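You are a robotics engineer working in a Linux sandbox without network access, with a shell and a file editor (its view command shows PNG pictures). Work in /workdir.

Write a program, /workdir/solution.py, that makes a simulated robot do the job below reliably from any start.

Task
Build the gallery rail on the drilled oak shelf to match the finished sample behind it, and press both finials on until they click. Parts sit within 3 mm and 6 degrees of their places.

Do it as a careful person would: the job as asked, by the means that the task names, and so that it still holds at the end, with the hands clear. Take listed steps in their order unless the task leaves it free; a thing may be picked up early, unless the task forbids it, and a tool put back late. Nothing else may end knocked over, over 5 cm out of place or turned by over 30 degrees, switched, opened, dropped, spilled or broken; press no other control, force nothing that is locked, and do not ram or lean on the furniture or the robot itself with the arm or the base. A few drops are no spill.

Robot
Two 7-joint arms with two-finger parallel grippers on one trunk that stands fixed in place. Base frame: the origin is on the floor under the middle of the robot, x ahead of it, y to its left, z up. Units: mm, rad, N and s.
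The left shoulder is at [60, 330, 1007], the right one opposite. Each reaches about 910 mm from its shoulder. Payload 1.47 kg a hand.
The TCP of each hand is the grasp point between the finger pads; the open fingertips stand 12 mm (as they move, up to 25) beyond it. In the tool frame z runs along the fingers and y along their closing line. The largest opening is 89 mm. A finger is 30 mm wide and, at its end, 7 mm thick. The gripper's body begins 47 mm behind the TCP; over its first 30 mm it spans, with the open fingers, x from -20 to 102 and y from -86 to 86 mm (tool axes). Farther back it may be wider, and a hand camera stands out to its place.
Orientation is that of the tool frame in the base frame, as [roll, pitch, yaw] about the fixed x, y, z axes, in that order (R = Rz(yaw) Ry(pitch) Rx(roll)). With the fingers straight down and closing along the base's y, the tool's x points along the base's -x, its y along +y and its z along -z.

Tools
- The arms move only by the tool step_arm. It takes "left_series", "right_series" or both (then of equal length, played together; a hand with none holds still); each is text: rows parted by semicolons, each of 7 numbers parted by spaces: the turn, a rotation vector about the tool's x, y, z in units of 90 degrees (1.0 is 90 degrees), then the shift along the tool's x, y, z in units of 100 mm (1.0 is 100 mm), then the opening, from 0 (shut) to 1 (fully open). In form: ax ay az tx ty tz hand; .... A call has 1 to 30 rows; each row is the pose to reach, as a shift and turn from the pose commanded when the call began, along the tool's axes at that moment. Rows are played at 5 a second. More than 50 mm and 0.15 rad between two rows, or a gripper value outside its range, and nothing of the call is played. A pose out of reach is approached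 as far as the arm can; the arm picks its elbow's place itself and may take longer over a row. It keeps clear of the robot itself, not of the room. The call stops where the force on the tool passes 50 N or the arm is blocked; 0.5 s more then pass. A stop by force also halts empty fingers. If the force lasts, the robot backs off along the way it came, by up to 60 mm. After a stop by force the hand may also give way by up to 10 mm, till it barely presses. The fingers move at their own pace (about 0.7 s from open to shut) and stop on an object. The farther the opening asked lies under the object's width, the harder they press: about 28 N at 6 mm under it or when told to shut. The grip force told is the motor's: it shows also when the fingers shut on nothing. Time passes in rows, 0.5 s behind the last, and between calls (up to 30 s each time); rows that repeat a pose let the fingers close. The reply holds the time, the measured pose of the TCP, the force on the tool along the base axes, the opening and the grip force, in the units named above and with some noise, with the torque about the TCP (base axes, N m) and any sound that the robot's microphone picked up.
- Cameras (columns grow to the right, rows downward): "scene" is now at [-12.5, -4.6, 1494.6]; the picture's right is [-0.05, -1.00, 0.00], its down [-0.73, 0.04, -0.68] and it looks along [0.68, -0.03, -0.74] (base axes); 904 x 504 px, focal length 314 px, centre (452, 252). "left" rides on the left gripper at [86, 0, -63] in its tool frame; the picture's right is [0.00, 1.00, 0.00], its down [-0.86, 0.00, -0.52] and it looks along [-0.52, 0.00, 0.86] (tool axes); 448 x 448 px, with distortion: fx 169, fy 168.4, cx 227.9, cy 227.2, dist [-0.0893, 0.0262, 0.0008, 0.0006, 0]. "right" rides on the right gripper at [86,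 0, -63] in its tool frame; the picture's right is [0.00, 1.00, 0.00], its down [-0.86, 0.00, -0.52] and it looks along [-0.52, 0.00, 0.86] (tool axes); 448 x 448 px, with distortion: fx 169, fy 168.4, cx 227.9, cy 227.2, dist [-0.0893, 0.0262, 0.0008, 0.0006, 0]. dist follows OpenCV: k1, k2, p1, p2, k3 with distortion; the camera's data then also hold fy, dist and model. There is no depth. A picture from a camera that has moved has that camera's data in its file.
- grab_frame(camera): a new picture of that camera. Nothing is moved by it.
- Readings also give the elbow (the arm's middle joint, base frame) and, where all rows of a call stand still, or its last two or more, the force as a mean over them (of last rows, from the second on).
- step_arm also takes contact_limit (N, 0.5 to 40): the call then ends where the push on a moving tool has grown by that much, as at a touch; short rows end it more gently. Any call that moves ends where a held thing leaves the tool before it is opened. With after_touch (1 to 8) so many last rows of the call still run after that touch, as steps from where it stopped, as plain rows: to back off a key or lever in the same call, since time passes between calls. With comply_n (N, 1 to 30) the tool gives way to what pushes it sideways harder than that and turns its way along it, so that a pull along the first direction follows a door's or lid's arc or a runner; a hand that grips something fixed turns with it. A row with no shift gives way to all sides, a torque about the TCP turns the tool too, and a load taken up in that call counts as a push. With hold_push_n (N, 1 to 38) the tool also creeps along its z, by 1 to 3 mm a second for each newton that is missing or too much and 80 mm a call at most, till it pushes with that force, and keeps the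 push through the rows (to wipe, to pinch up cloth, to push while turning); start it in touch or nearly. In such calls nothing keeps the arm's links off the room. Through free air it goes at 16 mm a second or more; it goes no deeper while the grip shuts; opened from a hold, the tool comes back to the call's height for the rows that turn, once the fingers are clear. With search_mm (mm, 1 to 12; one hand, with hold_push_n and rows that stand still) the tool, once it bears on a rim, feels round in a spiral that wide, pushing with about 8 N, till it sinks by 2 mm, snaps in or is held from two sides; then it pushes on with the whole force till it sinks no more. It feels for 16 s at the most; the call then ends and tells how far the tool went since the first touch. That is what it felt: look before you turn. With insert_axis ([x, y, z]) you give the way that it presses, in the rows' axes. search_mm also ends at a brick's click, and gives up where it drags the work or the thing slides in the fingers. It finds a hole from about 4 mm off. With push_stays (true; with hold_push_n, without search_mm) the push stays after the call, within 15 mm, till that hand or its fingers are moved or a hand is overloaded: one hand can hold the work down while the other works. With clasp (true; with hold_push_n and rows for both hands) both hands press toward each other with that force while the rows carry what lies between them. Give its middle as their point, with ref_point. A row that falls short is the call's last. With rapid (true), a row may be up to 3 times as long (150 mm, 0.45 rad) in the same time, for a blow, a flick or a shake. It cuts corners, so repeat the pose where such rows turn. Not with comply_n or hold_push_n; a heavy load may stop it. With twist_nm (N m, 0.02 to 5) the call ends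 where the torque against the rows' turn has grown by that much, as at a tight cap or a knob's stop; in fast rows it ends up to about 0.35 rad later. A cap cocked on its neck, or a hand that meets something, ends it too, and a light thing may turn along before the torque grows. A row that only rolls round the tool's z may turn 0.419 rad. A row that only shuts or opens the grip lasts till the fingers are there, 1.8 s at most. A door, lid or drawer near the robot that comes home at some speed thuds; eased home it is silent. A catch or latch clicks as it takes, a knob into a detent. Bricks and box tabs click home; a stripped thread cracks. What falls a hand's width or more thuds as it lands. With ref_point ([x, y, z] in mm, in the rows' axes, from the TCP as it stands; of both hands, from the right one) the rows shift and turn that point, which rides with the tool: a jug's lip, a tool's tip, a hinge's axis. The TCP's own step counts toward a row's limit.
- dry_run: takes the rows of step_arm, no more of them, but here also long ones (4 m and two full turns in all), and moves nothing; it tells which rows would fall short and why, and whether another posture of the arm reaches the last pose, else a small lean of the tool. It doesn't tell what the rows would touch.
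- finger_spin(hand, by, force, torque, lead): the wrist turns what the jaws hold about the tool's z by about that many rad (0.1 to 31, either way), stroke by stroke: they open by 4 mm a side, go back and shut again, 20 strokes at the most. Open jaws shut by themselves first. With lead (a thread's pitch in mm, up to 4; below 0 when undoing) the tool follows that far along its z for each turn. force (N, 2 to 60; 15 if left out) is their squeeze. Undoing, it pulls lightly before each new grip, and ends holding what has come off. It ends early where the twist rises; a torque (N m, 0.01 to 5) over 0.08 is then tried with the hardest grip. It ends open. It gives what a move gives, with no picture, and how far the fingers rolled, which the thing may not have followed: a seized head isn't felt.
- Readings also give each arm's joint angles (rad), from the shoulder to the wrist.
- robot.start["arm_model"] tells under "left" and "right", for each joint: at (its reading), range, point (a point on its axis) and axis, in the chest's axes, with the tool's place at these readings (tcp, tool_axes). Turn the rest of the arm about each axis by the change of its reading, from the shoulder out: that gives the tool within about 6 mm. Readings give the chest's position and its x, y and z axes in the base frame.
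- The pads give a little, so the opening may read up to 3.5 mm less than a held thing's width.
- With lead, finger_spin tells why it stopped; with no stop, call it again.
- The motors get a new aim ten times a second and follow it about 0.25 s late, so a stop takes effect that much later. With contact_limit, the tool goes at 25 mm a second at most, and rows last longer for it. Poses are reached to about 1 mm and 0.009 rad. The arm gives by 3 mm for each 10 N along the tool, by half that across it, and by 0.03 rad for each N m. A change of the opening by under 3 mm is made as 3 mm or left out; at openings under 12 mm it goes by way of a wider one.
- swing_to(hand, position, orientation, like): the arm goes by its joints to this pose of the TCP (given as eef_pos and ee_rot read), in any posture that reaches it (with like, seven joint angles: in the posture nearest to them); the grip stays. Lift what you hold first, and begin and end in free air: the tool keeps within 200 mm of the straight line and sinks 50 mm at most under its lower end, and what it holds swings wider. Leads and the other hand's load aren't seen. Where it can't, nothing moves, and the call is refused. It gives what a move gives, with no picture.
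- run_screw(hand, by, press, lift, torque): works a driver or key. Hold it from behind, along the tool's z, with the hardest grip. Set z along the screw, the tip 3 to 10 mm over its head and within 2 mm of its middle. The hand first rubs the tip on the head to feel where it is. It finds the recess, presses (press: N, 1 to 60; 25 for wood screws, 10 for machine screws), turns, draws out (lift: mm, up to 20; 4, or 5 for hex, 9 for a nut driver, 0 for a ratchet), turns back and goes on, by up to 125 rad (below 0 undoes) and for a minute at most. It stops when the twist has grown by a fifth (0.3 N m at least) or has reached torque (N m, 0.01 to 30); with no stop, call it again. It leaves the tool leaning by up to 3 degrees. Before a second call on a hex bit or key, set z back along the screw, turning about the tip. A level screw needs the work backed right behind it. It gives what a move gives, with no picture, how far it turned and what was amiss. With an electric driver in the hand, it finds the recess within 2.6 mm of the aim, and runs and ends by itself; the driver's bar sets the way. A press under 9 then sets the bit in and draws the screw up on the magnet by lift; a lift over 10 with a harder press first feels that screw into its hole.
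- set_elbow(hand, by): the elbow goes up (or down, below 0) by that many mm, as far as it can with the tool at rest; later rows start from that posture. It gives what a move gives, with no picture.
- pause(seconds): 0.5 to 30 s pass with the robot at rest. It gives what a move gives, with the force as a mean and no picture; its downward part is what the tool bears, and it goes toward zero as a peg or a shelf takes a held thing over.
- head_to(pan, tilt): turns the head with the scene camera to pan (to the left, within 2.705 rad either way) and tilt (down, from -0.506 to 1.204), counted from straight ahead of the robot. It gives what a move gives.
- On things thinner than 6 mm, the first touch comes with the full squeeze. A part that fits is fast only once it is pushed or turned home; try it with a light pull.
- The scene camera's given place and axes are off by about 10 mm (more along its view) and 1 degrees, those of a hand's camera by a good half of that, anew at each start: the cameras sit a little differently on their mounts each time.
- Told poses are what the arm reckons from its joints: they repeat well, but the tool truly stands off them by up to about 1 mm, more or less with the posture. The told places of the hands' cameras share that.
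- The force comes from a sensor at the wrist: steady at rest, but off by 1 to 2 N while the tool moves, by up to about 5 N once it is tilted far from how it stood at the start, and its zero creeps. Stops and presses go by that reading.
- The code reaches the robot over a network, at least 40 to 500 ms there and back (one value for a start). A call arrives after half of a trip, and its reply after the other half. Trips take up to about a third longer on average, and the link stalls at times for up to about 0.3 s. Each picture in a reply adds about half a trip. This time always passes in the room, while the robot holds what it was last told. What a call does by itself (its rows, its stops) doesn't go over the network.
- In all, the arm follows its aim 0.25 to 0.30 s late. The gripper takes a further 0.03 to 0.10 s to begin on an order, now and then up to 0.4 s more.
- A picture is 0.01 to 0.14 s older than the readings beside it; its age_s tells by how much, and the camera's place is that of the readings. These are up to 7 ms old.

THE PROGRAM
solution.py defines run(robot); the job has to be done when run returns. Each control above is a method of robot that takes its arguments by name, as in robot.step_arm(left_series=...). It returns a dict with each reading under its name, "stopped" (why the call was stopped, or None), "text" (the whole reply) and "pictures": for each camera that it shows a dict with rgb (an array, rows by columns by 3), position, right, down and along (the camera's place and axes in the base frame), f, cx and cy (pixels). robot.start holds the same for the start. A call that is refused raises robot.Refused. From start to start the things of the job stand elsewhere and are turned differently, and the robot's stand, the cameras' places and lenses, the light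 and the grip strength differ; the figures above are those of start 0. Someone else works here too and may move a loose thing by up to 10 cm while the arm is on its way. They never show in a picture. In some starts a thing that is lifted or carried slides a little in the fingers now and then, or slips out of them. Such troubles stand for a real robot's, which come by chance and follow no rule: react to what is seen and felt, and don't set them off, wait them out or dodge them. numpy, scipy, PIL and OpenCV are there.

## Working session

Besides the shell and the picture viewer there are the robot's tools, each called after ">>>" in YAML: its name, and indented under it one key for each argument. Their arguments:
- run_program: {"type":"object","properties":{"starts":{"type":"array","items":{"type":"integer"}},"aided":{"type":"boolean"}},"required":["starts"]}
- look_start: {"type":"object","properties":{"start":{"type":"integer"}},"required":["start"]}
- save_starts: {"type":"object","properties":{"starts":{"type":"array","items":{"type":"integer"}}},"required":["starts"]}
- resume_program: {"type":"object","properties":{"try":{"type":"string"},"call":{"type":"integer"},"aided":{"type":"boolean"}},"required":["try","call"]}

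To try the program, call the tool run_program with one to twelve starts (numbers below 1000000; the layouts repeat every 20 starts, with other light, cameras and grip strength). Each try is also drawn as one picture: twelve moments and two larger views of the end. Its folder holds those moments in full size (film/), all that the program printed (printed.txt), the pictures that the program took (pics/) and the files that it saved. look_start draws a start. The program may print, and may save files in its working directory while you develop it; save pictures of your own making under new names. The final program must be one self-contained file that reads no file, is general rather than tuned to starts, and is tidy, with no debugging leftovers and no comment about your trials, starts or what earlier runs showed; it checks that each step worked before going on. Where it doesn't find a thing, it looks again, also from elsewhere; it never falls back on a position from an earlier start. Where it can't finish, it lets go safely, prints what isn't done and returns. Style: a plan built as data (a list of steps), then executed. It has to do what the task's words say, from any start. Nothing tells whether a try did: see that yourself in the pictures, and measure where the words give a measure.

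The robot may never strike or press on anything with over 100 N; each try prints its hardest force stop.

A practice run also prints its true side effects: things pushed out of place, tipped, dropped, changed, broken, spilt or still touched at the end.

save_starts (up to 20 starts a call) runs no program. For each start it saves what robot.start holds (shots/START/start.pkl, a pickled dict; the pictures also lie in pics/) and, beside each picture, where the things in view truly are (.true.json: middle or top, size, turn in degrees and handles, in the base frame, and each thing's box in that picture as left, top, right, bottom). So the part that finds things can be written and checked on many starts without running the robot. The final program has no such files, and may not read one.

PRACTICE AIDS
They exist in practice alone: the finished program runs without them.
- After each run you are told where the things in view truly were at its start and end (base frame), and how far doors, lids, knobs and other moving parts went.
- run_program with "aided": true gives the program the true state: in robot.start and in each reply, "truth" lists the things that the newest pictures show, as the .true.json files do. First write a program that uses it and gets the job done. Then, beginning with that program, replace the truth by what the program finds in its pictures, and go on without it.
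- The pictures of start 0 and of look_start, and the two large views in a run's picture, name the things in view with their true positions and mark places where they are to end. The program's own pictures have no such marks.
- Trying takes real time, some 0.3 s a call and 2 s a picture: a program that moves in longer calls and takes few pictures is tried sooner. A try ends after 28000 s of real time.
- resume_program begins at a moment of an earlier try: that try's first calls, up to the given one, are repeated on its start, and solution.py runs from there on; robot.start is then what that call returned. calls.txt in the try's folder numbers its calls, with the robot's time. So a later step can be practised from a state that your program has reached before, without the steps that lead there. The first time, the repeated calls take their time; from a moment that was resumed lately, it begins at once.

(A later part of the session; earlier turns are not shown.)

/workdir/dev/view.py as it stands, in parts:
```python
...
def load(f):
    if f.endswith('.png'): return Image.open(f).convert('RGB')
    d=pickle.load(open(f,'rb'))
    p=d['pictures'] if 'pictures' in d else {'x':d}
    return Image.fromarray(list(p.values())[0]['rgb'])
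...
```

View /workdir/dev/v.png

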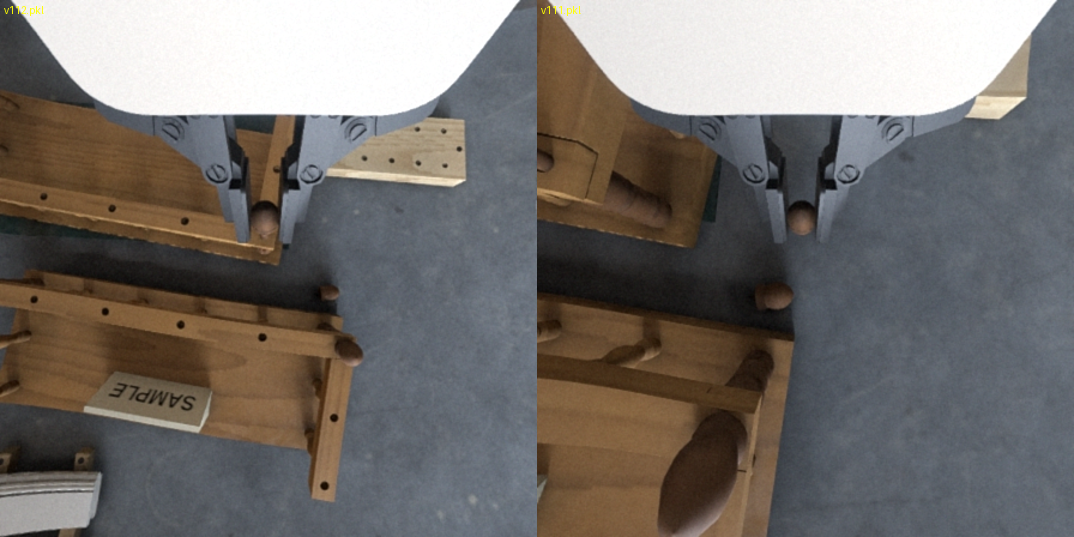

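```bash
cd /workdir/runs; grep -n -A200 'TROUBLE the finial slipped' 023_start41/log.txt | grep -v 'refresh \(shelf\|rack\)\| touch ' | cut -c1-200 | head -70
```

```text
230:[c565 v99 t979] TROUBLE the finial slipped out of the fingers
233-[c589 v108 t1018]    there? finial [683.29 -89.87 821.02] [1.67 1.84]
234-[c589 v108 t1018]    there? finial [683.24 270.13 820.73] [0.63 0.26]
235-[c595 v111 t1031]    fit 0.94 [ -1.    -0.     0.   749.31]
236-[c595 v111 t1031] lead finial 0.55 [ 647.26 -180.89  739.78   50.37    0.  ] -> 1.00 [ 644.81 -183.69  749.32] [-1. -0.  0.] 
237-[c595 v111 t1031] FOUND finial [ 644.81 -183.69  749.32] None
238-[c595 v111 t1031] ===== set a finial on its post 3.08 right [ 644.81 -183.69  749.32] [-130.29   -7.97   -0.  ] grip [-19.06   0.    18.2 ] 35.00 -> [593.37  77.17 754.15] [-40.  60.   0.]
239-[c597 v112 t1041] refresh finial [ 0.1   0.19 -0.26 -0.    0.   -1.94] 0.97
240-[c603 v112 t1050] gripped 18.00 [-0.3 -0.3  0.8] [-0.08  0.15  0.06 -0.11 -0.12 -0.17]
241-[c606 v113 t1056] in hand [-0.04  0.21  0.1  -0.    0.12  0.01] 0.93 at [593.88  77.61 767.16]
242-[c609 v113 t1061] put [0. 0.] from [-1.38 -0.04  3.77  0.04 -0.05  0.1 ]
244-[c611 v113 t1064] put at [ 0.64  0.3  -0.77  0.1  -0.22  0.05] 18.00
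245-[c613 v113 t1067] ===== set a finial on its post 0.20 left [590.    80.   751.53] [-20.  10.   0.] grip [-4.1   1.49 29.32] 35.00 -> [683.26 270.13 832.48] [-39.99   9.91  -0.05]
246-[c617 v114 t1078] refresh finial [ 0.26  0.17 -0.23  0.01 -0.    3.98] 0.99
247-[c622 v114 t1086] gripped 18.00 [-0.9 -0.7 -0.4] [-0.05  0.16  0.7  -0.05 -0.08  0.08]
248-[c625 v115 t1091] in hand [-0.03  0.3   0.04  0.01  0.01  0.01] 0.58 at [635.33 281.76 767.12]
249-[c625 v115 t1091] in hand, slack [-16.25  -0.08  10.18   0.01 -46.38  -0.  ] 0.79
251-[c633 v116 t1102] put [0. 0.] from [-0.14 -0.08 13.85  0.02  0.12 -0.16]
252-[c638 v117 t1112] in hand [ 0.14 -0.48  0.17  0.03  0.09  0.05] 0.34 at [634.33 269.58 782.33]
253-[c638 v117 t1112] in hand, slack [-2.33  0.05  9.52 -0.05 17.26 -0.01] 0.64
255-[c643 v118 t1119] put [2. 0.] from [ 1.66  0.92 14.89  0.13 -0.05 -0.04]
256-[c648 v119 t1129] in hand [ 0.1  -0.32  0.13  0.03 -0.    0.04] 0.39 at [634.98 269.85 782.46]
257-[c648 v119 t1129] in hand, slack [-3.33  0.31 10.78 -0.24 17.09 -0.08] 0.53
259-[c654 v120 t1137] put [-1.    1.73] from [-1.64  1.41 14.38 -0.02  0.01 -0.05]
260-[c659 v121 t1147] in hand [ 0.1  -0.04  0.09 -0.    0.04  0.  ] 0.44 at [635.69 269.21 782.25]
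261-[c659 v121 t1147] in hand, slack [ 4.69  0.13 -3.21 -0.05  0.11 -0.  ] 0.48
263-[c663 v122 t1153] put [-1.   -1.73] from [-0.52 -1.78 14.32  0.08 -0.07 -0.09]
264-[c668 v123 t1163] in hand [ 0.07 -0.04  0.1   0.01  0.05  0.01] 0.44 at [634.88 269.54 781.97]
265-[c668 v123 t1163] in hand, slack [ 1.01  0.18  5.9  -0.16 16.81 -0.05] 0.48
267-[c672 v124 t1169] put [0. 0.] from [ 0.42 -0.26 14.17 -0.16 -0.22 -0.06]
268-[c677 v125 t1178] in hand [ 0.03  0.04  0.01  0.   -0.01  0.01] 0.38 at [635.21 269.71 782.6 ]
269-[c677 v125 t1178] in hand, slack [ 2.74  0.51 -4.66 -0.34 27.3  -0.09] 0.43
271-[c681 v126 t1184] put [1.   1.73] from [ 0.38  2.16 13.9   0.    0.03  0.08]
272-[c686 v127 t1194] in hand [-0.04 -0.54 -0.12  0.04 -0.16  0.06] 0.32 at [634.84 269.8  782.25]
273-[c686 v127 t1194] in hand, slack [ 2.56  0.52 -5.28 -0.34 28.68 -0.09] 0.44
275-[c694 v128 t1205] put [-2.  0.] from [-1.83 -0.98 14.09  0.12 -0.01  0.04]
276-[c699 v129 t1215] in hand [ 0.01  0.15  0.03  0.01 -0.03  0.02] 0.38 at [635.13 269.59 781.95]
277-[c699 v129 t1215] in hand, slack [-3.8   1.13 -0.67 -0.29 32.28 -0.08] 0.49
279-[c704 v130 t1222] put [ 1.   -1.73] from [ 1.73 -1.44 14.    0.1  -0.01  0.03]
280-[c709 v131 t1232] in hand [ 0.15 -0.62  0.14  0.04  0.12  0.05] 0.37 at [635.54 269.5  782.47]
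281-[c709 v131 t1232] in hand, slack [ 2.76  0.3  -4.61 -0.19 27.39 -0.05] 0.44
283-[c713 v132 t1238] put [3.6 0. ] from [ 3.73  1.11 14.06  0.35 -0.34  0.04]
284-[c718 v133 t1248] in hand [-0.04 -0.43 -0.06  0.02 -0.05  0.04] 0.37 at [634.44 270.63 782.88]
285-[c718 v133 t1248] in hand, slack [ 2.69  0.44 -5.34 -0.29 28.44 -0.08] 0.50
287-[c724 v134 t1257] put [2.55 2.55] from [ 1.35  3.32 14.   -0.09  0.06  0.08]
288-[c729 v135 t1266] in hand [-0.02 -0.38 -0.02  0.02 -0.07  0.02] 0.28 at [634.39 269.72 781.82]
289-[c729 v135 t1266] in hand, slack [ 5.39 -0.    0.75  0.06 16.83  0.01] 0.65
291-[c735 v136 t1275] put [0.  3.6] from [-1.67  3.42 13.96 -0.01 -0.01  0.02]
292-[c740 v137 t1285] in hand [ 0.23 -0.25  0.02  0.01  0.12  0.01] 0.61 at [635.49 282.75 781.46]
293-[c740 v137 t1285] in hand, slack [ 5.66 -0.21 -6.06  0.18  0.17  0.01] 0.67
295-[c747 v138 t1294] put [-2.55  2.55] from [-3.16  1.64 14.31  0.07 -0.11  0.12]
297-[c749 v138 t1300] put at [-2.04  1.99 -2.52  0.11 -0.37  0.06] 18.00
298-[c750 v138 t1302]    extra {'heard': 'thud'}
299-[c753 v139 t1305]    there? finial [683.54 270.17 820.73] [0.15]
300-[c753 v139 t1305] TROUBLE the finial did not stay where it was put
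303-[c777 v148 t1344]    there? finial [683.74 -89.98 821.02] [1.55 2.2 ]
304-[c777 v148 t1344]    there? finial [682.89 270.02 820.73] [-0.11  0.52]
305-[c785 v151 t1362] lead finial 0.70 [646.53 349.16 757.42  70.27  -3.46] -> 0.70 [646.77 348.15 760.24] [-1.    0.   -0.01] rough
306-[c785 v151 t1362] FOUND finial [646.77 348.15 760.24] None
307-[c785 v151 t1362] ===== clear away 4.38 left [646.77 348.15 760.24] [20.09 19.61 -0.68] grip [-21.42   6.58   7.95] 39.50 -> [595.   325.   749.08] [-60.  20.   0.]
308-[c792 v152 t1376] gripped 0.00 [-0.8 -0.3  0.6] [ 0.09  0.26 -0.17  0.12  0.22 -0.  ]
309-[c792 v152 t1376] TROUBLE the fingers did not get hold of the finial
312-[c816 v161 t1415]    there? finial [683.67 -90.05 821.02] [1.69 2.24]
313-[c816 v161 t1415]    there? finial [683.46 269.95 820.73] [0.67 0.58]
314-[c824 v164 t1432] lead finial 0.73 [648.26 355.17 750.93  90.48  -0.43] -> 0.72 [647.99 352.3  761.02] [-0.99 -0.   -0.11] rough
315-[c824 v164 t1432] FOUND finial [647.99 352.3  761.02] None
316-[c824 v164 t1432] ===== clear away 4.80 left [647.99 352.3  761.02] [ 3.41 20.   -6.13] grip [-21.42   7.6   11.75] 39.50 -> [595.   350.   749.08] [-60.  20.   0.]
317-[c831 v165 t1447] gripped 0.00 [-1.4  0.7  1.9] [ 1.24 -0.95 -1.35  0.31 -0.03  0.29]
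318-[c831 v165 t1447] TROUBLE the fingers did not get hold of the finial
321-[c855 v174 t1485]    there? finial [683.27 -89.88 821.02] [1.55 2.03]
```

```bash
cd /workdir/runs; for d in 023_*; do echo $d; grep 'flat off by' $d/log.txt | awk '{printf "%s ", $NF}'; echo; grep -c SLID $d/log.txt; done; echo; grep -h -B1 'slack' 023_start4[2378]/log.txt 023_start5*/log.txt | grep -v '^--' | cut -c1-150 | head -80
```

```text
023_start41
-0.28 -0.07 -0.13 0.05 -0.23 -0.20 -0.26 -0.09 0.40 0.18 0.11 
0
023_start42
-0.04 -0.30 -0.17 -0.16 -0.26 -0.04 -0.11 -0.34 -0.18 -0.01 -0.33 
0
023_start43
-0.24 -0.25 0.01 -0.20 -0.09 -0.39 -0.19 0.27 -0.15 0.53 -1.00 
0
023_start47
-0.25 -0.65 -1.17 -0.28 0.09 -0.28 0.24 -0.16 0.25 -0.12 -0.15 0.15 
0
023_start48
0.19 -0.12 0.71 0.34 0.22 0.08 0.20 -0.35 
0
023_start50
0.73 0.53 0.33 0.32 0.60 0.03 0.25 0.74 0.32 -5.47 
1
023_start54
0.98 11.52 10.81 -0.66 -0.47 -0.19 -0.07 -0.23 -0.62 -0.05 0.21 -0.11 -0.05 
0
023_start55
0.35 1.04 1.49 0.97 0.63 0.33 0.09 -0.03 -0.33 -0.19 -2.43 
0

[c342 v67 t618] in hand [-0.06 -0.27  0.16  0.07 -0.5   0.01] 0.92 at [636.12 365.77 796.5 ]
[c342 v67 t618] in hand, slack [-3.37 -0.22  3.23  0.13  1.12  0.02] 0.92
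[c648 v124 t1188] in hand [ 0.05  0.69  0.17 -0.01 -0.17 -0.  ] 0.63 at [634.75 280.8  767.67]
[c648 v124 t1188] in hand, slack [-0.35  1.15  0.84  0.25 -2.02  0.01] 0.73
[c667 v129 t1193] in hand [-0.09 -0.05 -0.01  0.02 -0.07  0.01] 0.98 at [ 840.36 -261.03  765.11]
[c667 v129 t1193] in hand, slack [-6.72 -0.12  4.69  0.18  4.6   0.01] 0.99
[c674 v157 t1375] in hand [-0.12  0.   -0.12  0.04  0.18  0.1 ] 0.82 at [735.53 204.21 786.88]
[c674 v157 t1375] in hand, slack [ 0.17  0.01 -0.47  0.27  0.4   0.05] 0.82
[c378 v87 t643] in hand [ 0.26  0.36  0.37 -0.06 -0.03 -0.01] 0.32 at [634.75 171.25 792.39]
[c378 v87 t643] in hand, slack [-6.29  0.26 15.03 -0.27  1.52 -0.04] 0.93
[c313 v65 t613] in hand [-0.22 -0.07 -0.12 -0.04 -0.25 -0.01] 0.93 at [676.65 245.4  803.06]
[c313 v65 t613] in hand, slack [ 0.95  0.07  2.14  0.07 -2.74  0.  ] 0.99
[c276 v61 t541] in hand [-0.22 -0.08 -0.1   0.04 -0.17  0.01] 0.98 at [643.48 191.   787.49]
[c276 v61 t541] in hand, slack [-3.03 -0.13  4.95  0.47 -1.28 -0.02] 0.98
```

```bash
cd /workdir/runs; f(){ grep -v 'refresh \(shelf\|rack\)' $1/log.txt | awk -v a=$2 -v b=$3 '{c=substr($1,3)+0; if(c>=a&&c<=b)print}' | cut -c1-190; }; f 023_start50 295 345; echo; f 023_start55 262 290; echo;  f 023_start54 60 150
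```

```text
[c296 v62 t584] put [0. 0.] from [ 0.1   0.05 13.6  -0.11  0.11  0.07]
[c298 v62 t589]    touch -13.70 [-0.3  0.4  2.6] [-0.01, 0.11, 0.0]
[c298 v62 t589] put at [-0.13  0.07 -0.1  -0.11  0.11  0.07] 13.00
[c302 v63 t594]    there? spindle [784.23 237.48 761.55] [2.58]
[c302 v63 t594] ===== stand a spindle 0.00 left [724.05 421.31 782.07] [10. 12. -0.] grip [-5.13 -0.9  57.5 ] 29.00 -> [724.68 244.97 784.6 ] [-7.17 12.04  0.01]
[c309 v64 t606] gripped 13.00 [ 0.7 -0.2  0.1] [ 0.17 -0.33  0.11  0.06  0.09  0.17]
[c309 v64 t606]    DEV DROP after row 1
[c310 v64 t609] SLID 13.00 6.80 [0.1 0.  0.2]
[c313 v65 t613] in hand [-0.22 -0.07 -0.12 -0.04 -0.25 -0.01] 0.93 at [676.65 245.4  803.06]
[c313 v65 t613] in hand, slack [ 0.95  0.07  2.14  0.07 -2.74  0.  ] 0.99
[c319 v66 t627]    touch -14.90 [-0.9  0.2  2.7] [0.0, 0.09, -0.01]
[c319 v66 t627] flat off by -5.47
[c319 v66 t627] in hand, pinned [ 1.65  0.06 -0.    0.26  1.13 -0.  ] 0.96
[c326 v66 t635] put [0. 0.] from [ 0.1   0.17 13.55 -0.11  0.12 -0.28]
[c328 v66 t639]    touch -6.80 [0.3 0.  0. ] [0.03, 0.08, 0.01]
[c330 v66 t643]    touch -13.30 [-1.   0.1  2.6] [0.0, 0.06, -0.01]
[c330 v66 t643] put at [ 0.47 -0.04  0.25 -0.11  0.12 -0.28] 6.80
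[c334 v67 t649]    there? spindle [725.04 245.09 761.6 ] [2.57]
[c334 v67 t649] ===== lay a short rail 3.19 right [ 704.24 -343.07  747.67] [ -4.7  -14.94   0.01] grip [-3.51  0.   30.12] 36.00 -> [734.9  -10.2  768.62] [172.75 -14.96   0.01]
[c338 v68 t659] refresh short rail [-0.26  0.14  0.23 -0.   -0.01  0.01] 0.98
[c344 v68 t668] gripped 20.20 [-0.9 -0.2  0.9] [-0.18 -0.04  0.11  0.24 -0.2  -0.27]

[c262 v60 t521] put [2. 0.] from [ 1.16  2.25 13.88 -0.19  0.2  -0.08]
[c264 v60 t525]    touch -3.90 [-1.1  0.3  3.5] [0.0, 0.07, 0.01]
[c264 v60 t525] put at [ 1.48  2.38  9.98 -0.19  0.2  -0.08] 12.80
[c267 v60 t528] put [-1.    1.73] from [-1.97  0.52 14.4  -0.19  0.2  -0.08]
[c269 v60 t532]    touch -4.40 [-0.9  0.3  3.4] [-0.01, 0.07, 0.01]
[c269 v60 t532] put at [-1.59  0.37 10.   -0.19  0.2  -0.08] 12.80
[c271 v60 t534] put [-1.   -1.73] from [ 0.65 -1.52 13.91 -0.19  0.2  -0.08]
[c273 v60 t537]    touch -4.00 [-0.8  0.3  3.3] [-0.02, 0.08, 0.01]
[c273 v60 t537] put at [ 0.8  -1.29  9.91 -0.19  0.2  -0.08] 12.50
[c276 v61 t541] in hand [-0.22 -0.08 -0.1   0.04 -0.17  0.01] 0.98 at [643.48 191.   787.49]
[c276 v61 t541] in hand, slack [-3.03 -0.13  4.95  0.47 -1.28 -0.02] 0.98
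[c282 v62 t554]    touch -9.90 [-1.   0.5  3.1] [-0.03, 0.08, 0.0]
[c282 v62 t554] flat off by -0.03
[c284 v62 t556] put [0. 0.] from [ 0.27 -0.2  13.61 -0.18 -0.06 -0.06]
[c286 v62 t561]    touch -13.70 [-1.2  0.3  3.2] [0.01, 0.05, 0.01]
[c286 v62 t561] put at [ 0.48 -0.07 -0.1  -0.11  0.03 -0.04] 12.50
[c290 v63 t566]    there? spindle [691.18 203.57 762.57] [2.25]
[c290 v63 t566] ===== stand a spindle 0.05 left [677.53 470.89 783.05] [ 9.71 12.    0.01] grip [-5.13 -0.9  57.5 ] 29.00 -> [811.81 277.55 786.52] [-9.04 12.35  0.17]

[c60 v27 t119]    fit 0.95 [ -0.    -0.     1.   741.64]
[c60 v27 t119] lead finial 0.59 [ 596.02 -257.92  739.86   92.79    0.  ] -> 1.00 [ 595.3  -257.03  753.39] [-0. -0.  1.] 
[c60 v27 t119] FOUND finial [ 595.3  -257.03  753.39] None
[c60 v27 t119] ===== stand a post 2.49 left [676.59 406.93 787.67] [60.02  5.    0.  ] grip [-1.09 -1.89 49.  ] 36.00 -> [675.92 168.84 790.96] [-19.63   5.13   0.01]
[c69 v28 t140] gripped 19.20 [-0.2 -0.2  0.4] [-0.42  0.18 -0.67 -0.03 -0.02 -0.09]
[c72 v29 t145] in hand [ 1.05  0.18  1.68  0.   -0.9  -0.01] 0.92 at [663.59 204.3  803.97]
[c78 v30 t155]    touch -8.60 [-1.1  0.4  3.5] [0.07, 0.1, 0.0]
[c78 v30 t155] flat off by 0.98
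[c80 v30 t156] put [0. 0.] from [ 0.3   0.02 14.2   0.05 -0.04 -0.06]
[c82 v30 t162]    touch -14.00 [-1.3  0.3  3.4] [0.1, 0.07, 0.01]
[c82 v30 t162] put at [ 0.37  0.27  0.19 -0.04  0.16  0.01] 19.20
[c86 v31 t167]    there? post [676.01 168.83 760.96] [1.78]
[c86 v31 t167] ===== stand a post 0.28 right [676.08 168.85 790.96] [40.38 27.13  0.01] grip [10.06  5.77 46.3 ] 36.00 -> [ 860.93 -163.32  790.75] [10.38 27.13  0.01]
[c95 v32 t184] gripped 19.70 [ 0.1 -0.4  0.6] [-0.04  0.11  0.42  0.24 -0.03 -0.09]
[c96 v32 t185]    DEV DROP after row 8
[c97 v32 t190] TROUBLE the right arm did not get where it was sent
[c99 v33 t194] in hand [-0.76 -0.83 -0.38  0.6  -1.02  0.32] 0.42 at [653.42 218.23 801.38]
[c103 v34 t199]    touch 0.00 [0.4 0.2 2.6] [-0.01, -0.07, -0.03]
[c103 v34 t199] flat off by 11.52
[c103 v34 t199] in hand, pinned [-6.4  -1.47  0.   -0.54  2.48  0.01] 0.81
[c108 v34 t204] put [0. 0.] from [-0.27 -0.22 14.55 -0.08 -0.12 -0.02]
[c110 v34 t207]    touch -8.00 [ 0.7 -1.3  0. ] [-0.11, -0.02, -0.01]
[c112 v34 t211]    touch -14.40 [-0.1 -0.9  3. ] [-0.06, 0.07, 0.0]
[c112 v34 t211] put at [-0.75  0.06  0.15 -0.08 -0.12 -0.02] 19.20
[c138 v43 t252] refresh long rail [-0.06  0.3  -0.26 -0.05  0.02 -0.17] 0.98
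[c138 v43 t252] refresh short rail [-0.06 -0.2  -0.44  0.   -0.03  0.05] 0.96
[c138 v43 t252] refresh short rail [ 0.36 -0.34 -0.2  -0.   -0.   -0.09] 0.96
[c138 v43 t252] refresh finial [ 0.22 -0.37 -0.17  0.    0.   -2.96] 0.96
[c138 v43 t252] refresh finial [  0.46  -0.4   -0.91  -0.01   0.   -13.68] 0.93
[c138 v43 t252] ===== stand a post 0.29 right [676.25 168.79 790.96] [40.41 27.13  0.01] grip [10.06  5.77 46.3 ] 36.00 -> [ 861.29 -163.27  790.75] [10.41 27.13  0.01]
[c145 v44 t269] gripped 19.20 [0.  0.  0.8] [0.3  0.21 0.71 0.14 0.08 0.1 ]
[c148 v45 t275] in hand [ 1.2  -0.97  1.25 -0.09  0.98 -0.05] 0.62 at [ 861.81 -211.01  793.29]
```

```bash
cd /workdir/runs; f(){ grep -v 'refresh rack' $1/log.txt | awk -v a=$2 -v b=$3 '{c=substr($1,3)+0; if(c>=a&&c<=b)print}' | cut -c1-170; }; f 023_start55 60 262 | grep -v 'there\?\|touch' | tail -62
```

```text
[c64 v27 t143]    fit 0.96 [ -1.     0.     0.   750.39]
[c64 v27 t143] lead finial 0.61 [ 598.17 -181.23  741.63   44.38    0.  ] -> 1.00 [ 598.36 -181.63  750.93] [-1.  0.  0.] 
[c64 v27 t143] FOUND finial [ 598.36 -181.63  750.93] None
[c70 v30 t156] lead finial 0.63 [895.58 -12.79 745.98  15.47  36.57] -> 0.49 [879.07 -18.12 749.42] [0.26 0.   0.96] rough
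[c76 v33 t166]    fit 0.97 [ -0.    -0.     1.   742.72]
[c76 v33 t166] lead finial 0.57 [ 566.11 -236.48  741.63   49.38    0.  ] -> 1.00 [ 566.25 -235.41  754.47] [-0. -0.  1.] 
[c76 v33 t166] FOUND finial [ 566.25 -235.41  754.47] None
[c76 v33 t166] ===== stand a spindle 1.70 left [725.22 363.24 783.04] [69.68 41.    0.01] grip [ -5.62 -15.43  51.9 ] 29.00 -> [818.46 -82.63 785.48] [-39.05  41.35   0.1
[c86 v34 t190] gripped 12.80 [0.1 0.2 0.2] [ 0.67 -0.32  0.38 -0.09 -0.03 -0.14]
[c89 v35 t197] in hand [-0.18 -0.06 -0.16 -0.02 -0.05 -0.02] 0.42 at [ 794.34 -130.7   787.81]
[c91 v36 t200] refresh shelf [ 0.42 -0.3   0.    0.01  0.   -0.01] 1.00
[c95 v36 t209] flat off by 0.35
[c98 v36 t212] put [0. 0.] from [-0.29 -0.12 14.17 -0.12  0.17 -0.03]
[c100 v36 t218] put at [ 0.29  0.17 -0.1  -0.02  0.13 -0.03] 12.80
[c104 v37 t223] ===== stand a spindle 0.47 left [725.4  398.49 783.04] [69.72 27.    0.01] grip [ -3.89 -10.68  55.32] 29.00 -> [758.88 -83.94 785.11] [-29.06  27.35   0.
[c111 v38 t240] gripped 12.80 [0.3 0.3 0.2] [ 0.34  0.14 -0.21 -0.05  0.1   0.02]
[c114 v39 t248] in hand [-0.31  0.43 -0.28  0.1  -0.13  0.06] 0.96 at [ 723.17 -143.94  787.16]
[c116 v40 t251] refresh shelf [-0.1  -0.21  0.14  0.04 -0.02  0.  ] 1.00
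[c120 v40 t259] flat off by 1.04
[c123 v40 t263] put [0. 0.] from [-0.14  0.31 13.98  0.    0.07  0.02]
[c127 v40 t271] put at [ 0.26  0.34 -0.11  0.06  0.05  0.13] 12.80
[c131 v41 t276] ===== stand a post 0.35 left [677.98 507.19 790.06] [-50.19  20.     0.01] grip [-5.52  6.57 47.58] 36.00 -> [696.75 -85.17 791.73] [-29.06  20.35   0.17]
[c139 v42 t294] gripped 19.50 [-0.1  0.1  0.3] [ 0.31 -0.1   0.26  0.    0.11  0.07]
[c143 v43 t303] in hand [ 0.41  0.56  0.86  0.21 -0.77  0.09] 0.95 at [649.34 -85.01 793.91]
[c145 v44 t306] refresh shelf [ 0.03  0.03  0.44 -0.01  0.   -0.01] 1.00
[c149 v44 t314] flat off by 1.49
[c151 v44 t316] put [0. 0.] from [ 0.02 -0.06 14.3   0.07 -0.03  0.15]
[c153 v44 t322] put at [-0.19  0.05  0.19  0.12  0.    0.15] 19.50
[c157 v45 t327] ===== stand a spindle 0.09 left [724.68 435.14 783.05] [49.77 12.    0.01] grip [-3.34 -3.98 57.5 ] 29.00 -> [695.66 -13.15 784.94] [-29.07  12.35   0.17]
[c164 v46 t344] gripped 12.80 [-0.1  0.4  0.4] [-0.55 -0.48  0.34 -0.05 -0.02  0.06]
[c167 v47 t351] in hand [-0.22  0.15 -0.09  0.24  0.12  0.06] 0.95 at [647.44 -13.   787.28]
[c169 v48 t354] refresh shelf [-0.13  0.3  -0.13 -0.07  0.09 -0.05] 0.99
[c173 v48 t362] flat off by 0.97
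[c175 v48 t364] put [0. 0.] from [ 0.13  0.2  13.79 -0.26 -0.03  0.02]
[c177 v48 t370] put at [ 0.61  0.28  0.1  -0.1  -0.02  0.04] 12.80
[c181 v49 t377] ===== stand a spindle 0.12 left [677.27 363.29 783.04] [49.79 12.    0.01] grip [-3.34 -3.98 57.5 ] 29.00 -> [694.43  59.12 785.15] [-19.12  12.35   0.17]
[c190 v50 t395] gripped 12.80 [-0.2  0.2  0.8] [-0.64  0.26  0.01  0.07 -0.02  0.09]
[c193 v51 t401] in hand [0.04 0.61 0.1  0.65 0.12 0.14] 0.88 at [647.3   46.88 786.49]
[c195 v52 t404] refresh shelf [-0.26  0.2  -0.36 -0.01  0.07 -0.01] 0.99
[c199 v52 t412] flat off by 0.63
[c204 v52 t418] put [0. 0.] from [-0.15 -0.14 13.7  -0.06  0.11  0.11]
[c206 v52 t424] put at [ 0.65 -0.33 -0.2  -0.06  0.11  0.11] 12.80
[c210 v53 t429] ===== stand a spindle 0.10 left [677.49 398.61 783.05] [49.66 12.    0.01] grip [-3.34 -3.98 57.5 ] 29.00 -> [693.09 131.31 785.36] [-19.14  12.35   0.17]
[c217 v54 t444] gripped 12.80 [0.  0.2 0.9] [-0.05 -0.19  0.44  0.02 -0.02  0.03]
[c220 v55 t450] in hand [-0.05  0.09 -0.07  0.27  0.46  0.06] 0.89 at [645.05 119.02 786.27]
[c222 v56 t453] refresh shelf [-0.42  0.22 -0.63  0.08  0.12  0.11] 1.00
[c226 v56 t461] flat off by 0.33
[c228 v56 t463] put [0. 0.] from [ 0.32 -0.24 13.8  -0.06  0.2  -0.13]
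[c230 v56 t469] put at [ 0.34  0.19  0.21  0.02  0.12 -0.25] 12.80
[c234 v57 t474] ===== stand a spindle 0.09 left [677.79 434.81 783.05] [49.65 12.    0.01] grip [-3.34 -3.98 57.5 ] 29.00 -> [691.46 203.49 785.57] [-9.03 12.35  0.17]
[c241 v58 t488] gripped 12.80 [0.  0.4 0.9] [-0.22 -0.4   0.51 -0.05 -0.08 -0.2 ]
[c244 v59 t494] in hand [-0.07  0.02 -0.04  0.06  0.42  0.01] 0.96 at [643.35 179.04 786.19]
[c246 v60 t496] refresh shelf [-0.26 -0.24 -0.41  0.01  0.13 -0.05] 0.99
[c250 v60 t505] flat off by 0.09
[c254 v60 t509] put [0. 0.] from [ 0.32  0.07 13.7  -0.19  0.2  -0.08]
[c256 v60 t513] put at [ 0.33 -0.06  8.81 -0.07  0.17 -0.07] 12.80
[c259 v60 t517] put at [ 0.3   0.99  8.99 -0.19  0.2  -0.08] 12.80
[c262 v60 t521] put [2. 0.] from [ 1.16  2.25 13.88 -0.19  0.2  -0.08]
```

```bash
cd /workdir/runs; f(){ grep -v 'refresh \(rack\|shelf\|long\|short\|finial\)' $1/log.txt | awk -v a=$2 -v b=$3 '{c=substr($1,3)+0; if(c>=a&&c<=b)print}' | cut -c1-200; }; f 023_start48 150 600 | grep -v 'touch \|flat off\|put \|in hand\|gripped 1[29]' | awk '/there\?/{n++; next} {if(n)print "   (" n " there)"; n=0; print}' | head -90
```

```text
   (1 there)
[c153 v39 t271] ===== stand a spindle 0.25 left [675.24 300.   782.39] [50.01 20.    0.  ] grip [-5.5  -6.56 56.53] 29.00 -> [ 684.   -117.11  785.  ] [-39.96  19.97   0.01]
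   (1 there)
[c179 v43 t315] ===== stand a spindle 0.12 left [675.81 336.79 782.39] [50.11 12.    0.  ] grip [-3.34 -3.99 57.5 ] 29.00 -> [683.53 -44.38 785.01] [-29.92  11.97   0.01]
[c189 v44 t334]    STOP stopped in row 9 (left hand): the held thing left the tool; the commanded pose is now the 
[c189 v44 t334] TROUBLE the spindle slipped out of the fingers
   (11 there)
[c221 v56 t388]    fit 0.92 [ -1.    -0.     0.   748.92]
[c221 v56 t388] lead spindle 0.96 [597.93 250.29 740.99  67.48   0.23] -> 1.00 [598.01 250.45 748.92] [-1. -0.  0.] 
[c221 v56 t388] FOUND spindle [598.01 250.45 748.92] None
[c221 v56 t388] ===== stand a spindle 0.00 left [675.68 372.19 782.39] [ 0.02 12.    0.  ] grip [-5.21  0.   57.5 ] 29.00 -> [683.24 -44.73 785.01] [-29.98  11.97   0.01]
[c229 v57 t401]    DEV DROP after row 17
[c230 v57 t407] TROUBLE the spindle slipped out of the fingers
[c254 v66 t442] refresh spindle [ 0.96  0.08  1.24 -0.01  0.01 -0.16] 0.89
   (12 there)
[c260 v69 t456]    fit 0.88 [ -1.     0.    -0.   749.21]
[c260 v69 t456] lead spindle 0.80 [607.88 -50.89 741.04 101.58  -0.75] -> 1.00 [604.64 -46.38 749.2 ] [-1.  0. -0.] 
[c260 v69 t456] FOUND spindle [604.64 -46.38 749.2 ] None
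[c260 v69 t456] ===== stand a spindle 0.13 left [723.68 300.08 782.39] [50.03 12.    0.  ] grip [-3.34 -3.99 57.5 ] 29.00 -> [683.03 -45.61 785.01] [-29.82  11.97   0.01]
   (1 there)
[c289 v73 t501] ===== stand a spindle 0.12 left [723.86 336.08 782.39] [50.03 12.    0.  ] grip [-3.34 -3.99 57.5 ] 29.00 -> [683.71  27.32 785.03] [-30.03  11.97   0.01]
   (1 there)
[c315 v77 t541] ===== stand a spindle 0.12 left [723.81 372.3  782.39] [60.12 12.    0.  ] grip [-2.6  -4.51 57.5 ] 29.00 -> [683.43  99.43 785.04] [-19.97  11.97   0.01]
   (1 there)
[c340 v81 t581] ===== stand a spindle 1.50 left [598.97 250.53 750.16] [-111.44  -21.99   -0.  ] grip [-23.35  -0.    41.73] 29.00 -> [805.1  171.51 784.99] [-69.93  67.97   0.01]
[c342 v82 t585] refresh spindle [-1.01  1.12 -2.1  -0.04  0.02  0.22] 0.91
   (1 there)
[c368 v85 t623] ===== stand a post 0.00 left [723.85 408.54 789.39] [10.04 12.    0.  ] grip [-5.14 -0.91 48.54] 36.00 -> [682.6  171.79 792.05] [-10.09  11.97   0.01]
[c378 v87 t643]    DEV DROP after row 2
[c379 v87 t647] TROUBLE the post slipped out of the fingers
[c403 v96 t685] refresh spindle [-0.4  -0.35 -0.64 -0.01 -0.01  0.19] 0.86
   (12 there)
[c403 v96 t685] NOT FOUND post [604.24 -46.73 748.57] None
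[c403 v96 t685] ===== clear away 3.90 right [604.24 -46.73 748.57] [-72.5  -29.99   0.  ] grip [-23.72   0.    10.9 ] 31.00 -> [535.    25.   748.49] [-90. -30.   0.]
[c409 v97 t710] touched at 11.09 [0.1 0.5 1.2]
[c409 v97 t710] TROUBLE the fingers did not get hold of the spindle
   (12 there)
[c433 v106 t747] NOT FOUND post [804.44 171.11 784.99] seat
   (12 there)
[c441 v109 t773] lead spindle 0.83 [524.59 593.85 758.56 117.09 -41.26] -> 0.20 [524.32 593.33 767.11] [-0.54  0.   -0.84] rough
[c449 v112 t784]    fit 0.90 [ -1.    -0.     0.   748.67]
[c449 v112 t784] lead spindle 0.83 [607.46 -48.75 740.99 102.45   0.  ] -> 1.00 [604.5  -46.4  748.68] [-1. -0.  0.] 
[c449 v112 t784] FOUND spindle [604.5  -46.4  748.68] None
[c449 v112 t784] ===== clear away 3.64 right [604.5  -46.4  748.68] [87.17  0.01  0.  ] grip [-19.58  -0.    23.  ] 42.88 -> [535.   150.   748.49] [70. -0.  0.]
[c456 v113 t799] touched at 10.12 [-0.4  0.9  1. ]
[c456 v113 t799] TROUBLE the fingers did not get hold of the spindle
   (12 there)
[c480 v122 t836] NOT FOUND post [804.76 170.76 784.99] seat
   (12 there)
[c486 v125 t858]    fit 0.90 [ -1.   -0.    0.  748.9]
[c486 v125 t858] lead spindle 0.86 [609.39 -46.51 740.99 102.18   0.  ] -> 1.00 [608.02 -45.62 748.9 ] [-1. -0.  0.] 
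[c494 v128 t869] lead spindle 0.56 [639.42 171.99 766.96 174.67 -64.34] -> 0.53 [637.95 172.02 769.76] [-0.27  0.   -0.96] rough
[c502 v131 t880] lead spindle 0.50 [593.6  -73.62 752.43  19.89 -25.  ] -> 0.50 [594.41 -72.25 760.09] [-0.92  0.   -0.4 ] rough
[c508 v134 t886] lead spindle 0.49 [ 671.53 -210.37  762.36   22.41   -1.63] -> 0.47 [ 671.41 -211.68  768.46] [-0.77  0.    0.64] rough
[c508 v134 t886] FOUND spindle [608.02 -45.62 748.9 ] None
[c508 v134 t886] ===== clear away 3.83 left [608.02 -45.62 748.9 ] [-92.59 -15.01  -0.  ] grip [-22.61   2.22  16.9 ] 42.88 -> [535.    75.   748.49] [-110.  -15.    0.]
[c517 v135 t904] touched at 9.60 [-0.1  0.8  1. ]
[c517 v135 t904] TROUBLE the fingers did not get hold of the spindle
```

```bash
cd /workdir; cat > dev/o16.py <<'E'
import pickle,glob,sys,numpy as np,re
np.set_printoptions(precision=0,suppress=True,linewidth=170)
for d in sorted(glob.glob('/workdir/runs/'+sys.argv[1])):
    try: M=pickle.load(open(d+'/moves.pkl','rb'))
    except Exception: continue
    tg={}; 
    for i,(c,name,kw,r) in enumerate(M):
        if name!='step_arm' or i==0: continue
        side=[k for k in kw if k.endswith('series')][0][:-7]
        rows=kw[side+'_series'].split('; '); g=[float(x.split()[-1]) for x in rows]
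        p=M[i-1][3]; o0,o1=p[side+'_opening'],r[side+'_opening']
        if max(g)<0.01 and o0>24: tg[side]=(r['time'],c,np.array(r[side+'_eef_pos']))
        elif max(g)<0.01 and 4<o0<24 and o1<o0-2.5 and side in tg:
            print(d[-12:],'c',c,'calls since grip',c-tg[side][1],'t since grip %.1f..%.1f'%(p['time']-tg[side][0],r['time']-tg[side][0]),'rows',len(rows),o0,o1,np.array(p[side+'_eef_pos']),np.array(r[side+'_eef_pos']),'from grip',np.array(r[side+'_eef_pos'])-tg[side][2],(r['stopped'] or '')[:20],r.get('heard',''))
E
python dev/o16.py '0[12]*'
```

```text
011_start100 c 131 calls since grip 4 t since grip 3.2..7.1 rows 15 12.8 0.0 [672. 332. 933.] [680. -42. 875.] from grip [   7. -375.   58.] stopped in row 15 (l 
s/012_start5 c 211 calls since grip 4 t since grip 4.2..8.1 rows 14 12.8 0.0 [661.  76. 932.] [680. 100. 875.] from grip [ -42. -196.   59.] stopped in row 14 (l thud
017_start100 c 77 calls since grip 2 t since grip 1.3..3.4 rows 22 12.8 0.0 [712. 252. 850.] [702. 107. 906.] from grip [ -12. -144.   96.] stopped in row 7 (le 
/017_start14 c 41 calls since grip 2 t since grip 1.4..2.8 rows 15 19.2 0.0 [674. 405. 848.] [675. 383. 903.] from grip [  1. -22.  96.] stopped in row 4 (le 
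s/017_start2 c 425 calls since grip 1 t since grip 0.0..1.7 rows 3 20.0 0.0 [ 711. -291.  772.] [ 712. -290.  812.] from grip [ 0.  0. 40.] stopped in row 3 (ri 
s/017_start7 c 38 calls since grip 2 t since grip 1.5..5.0 rows 16 13.0 0.0 [668. 250. 848.] [ 770. -152.  905.] from grip [ 101. -402.   96.] stopped in row 12 (r 
/021_start20 c 117 calls since grip 3 t since grip 3.6..5.2 rows 3 21.3 0.0 [667. 106. 909.] [667. 106. 910.] from grip [  -3. -187.   95.]  
/021_start20 c 128 calls since grip 3 t since grip 3.0..4.5 rows 3 22.1 0.0 [674. 264. 911.] [674. 263. 911.] from grip [  1. -68.  96.]  
/021_start21 c 262 calls since grip 2 t since grip 1.4..4.3 rows 14 12.8 0.0 [674. 394. 856.] [686. 192. 913.] from grip [  12. -202.   96.] stopped in row 10 (l thud
/021_start21 c 381 calls since grip 2 t since grip 1.6..3.9 rows 7 20.0 0.0 [ 774. -194.  811.] [ 749. -136.  876.] from grip [-26.  58. 104.] stopped in row 7 (ri thud
/021_start24 c 109 calls since grip 3 t since grip 3.8..5.2 rows 3 21.1 0.0 [666.  46. 909.] [666.  45. 908.] from grip [  -3. -286.   96.]  
/021_start24 c 120 calls since grip 3 t since grip 3.0..4.4 rows 3 21.1 0.0 [648. 129. 911.] [647. 128. 910.] from grip [ -23. -157.   96.]  
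/021_start24 c 131 calls since grip 3 t since grip 5.2..6.5 rows 3 21.1 0.0 [631.  -9. 910.] [631.  -9. 910.] from grip [ -90. -227.   96.]  
/021_start26 c 160 calls since grip 2 t since grip 1.2..3.0 rows 15 12.8 0.0 [719. 380. 855.] [707. 246. 912.] from grip [ -13. -134.   96.] stopped in row 6 (le 
/021_start26 c 225 calls since grip 4 t since grip 4.7..6.6 rows 5 12.8 10.2 [678. 172. 911.] [678. 150. 873.] from grip [   5. -230.   57.]  
/021_start26 c 227 calls since grip 6 t since grip 6.6..7.3 rows 1 10.2 0.0 [678. 150. 873.] [678. 148. 863.] from grip [   6. -233.   47.] stopped in row 1 (le 
/021_start28 c 102 calls since grip 3 t since grip 3.4..4.9 rows 3 22.4 0.0 [669. 106. 910.] [668. 106. 910.] from grip [  -3. -187.   96.]  
/021_start28 c 115 calls since grip 3 t since grip 2.5..4.0 rows 3 22.4 0.0 [676. 264. 911.] [676. 263. 911.] from grip [  4. -69.  96.]  
/021_start28 c 126 calls since grip 3 t since grip 3.7..5.1 rows 3 21.2 0.0 [679.  71. 912.] [679.  71. 912.] from grip [   7. -299.   96.]  
/021_start29 c 171 calls since grip 3 t since grip 5.5..7.9 rows 3 22.3 0.0 [608. -54. 912.] [608. -55. 912.] from grip [ -66. -387.   95.]  
/021_start29 c 182 calls since grip 3 t since grip 4.5..6.0 rows 3 21.6 0.0 [679.  89. 913.] [679.  89. 913.] from grip [   8. -283.   96.]  
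/021_start29 c 193 calls since grip 3 t since grip 4.7..6.2 rows 3 22.3 0.0 [680. 124. 913.] [680. 123. 913.] from grip [ -42. -173.   96.]  
/021_start33 c 42 calls since grip 2 t since grip 1.7..5.2 rows 16 12.8 0.0 [721. 309. 857.] [682.  31. 914.] from grip [ -39. -278.   97.] stopped in row 14 (l 
/021_start33 c 195 calls since grip 2 t since grip 1.7..4.0 rows 14 12.8 0.0 [672. 346. 857.] [674. 230. 912.] from grip [   2. -115.   96.] stopped in row 7 (le 
022_start100 c 109 calls since grip 41 t since grip 51.0..52.0 rows 2 12.8 5.9 [ 793. -204.  826.] [ 792. -203.  826.] from grip [ 125. -451.   17.]  
022_start100 c 110 calls since grip 42 t since grip 52.0..52.5 rows 3 5.9 0.0 [ 792. -203.  826.] [ 793. -203.  826.] from grip [ 125. -451.   17.] stopped in row 1 (ri 
s/022_start7 c 225 calls since grip 2 t since grip 1.2..6.1 rows 20 13.0 6.8 [671. 371. 830.] [621.  31. 825.] from grip [ -50. -339.    9.]  
s/022_start7 c 455 calls since grip 6 t since grip 8.5..9.9 rows 1 13.0 7.2 [724. 132. 858.] [724. 126. 842.] from grip [   2. -240.   26.]  
/023_start47 c 246 calls since grip 2 t since grip 1.1..4.7 rows 28 12.7 0.0 [714. 288. 825.] [680.  41. 866.] from grip [ -34. -247.   54.] stopped in row 13 (l 
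/023_start47 c 323 calls since grip 2 t since grip 1.2..5.1 rows 30 12.7 0.0 [714. 325. 826.] [678.  30. 884.] from grip [ -36. -295.   72.] stopped in row 15 (l 
/023_start47 c 427 calls since grip 2 t since grip 1.2..3.1 rows 30 19.2 0.0 [668. 399. 818.] [661. 340. 826.] from grip [ -7. -59.  21.] stopped in row 5 (le 
/023_start47 c 740 calls since grip 2 t since grip 1.2..3.3 rows 30 20.0 0.0 [ 597. -405.  784.] [ 604. -319.  871.] from grip [  6.  87. 100.] stopped in row 6 (ri 
/023_start48 c 189 calls since grip 2 t since grip 1.0..3.5 rows 22 12.9 0.0 [672. 332. 831.] [656. 184. 839.] from grip [ -16. -147.   23.] stopped in row 9 (le 
```

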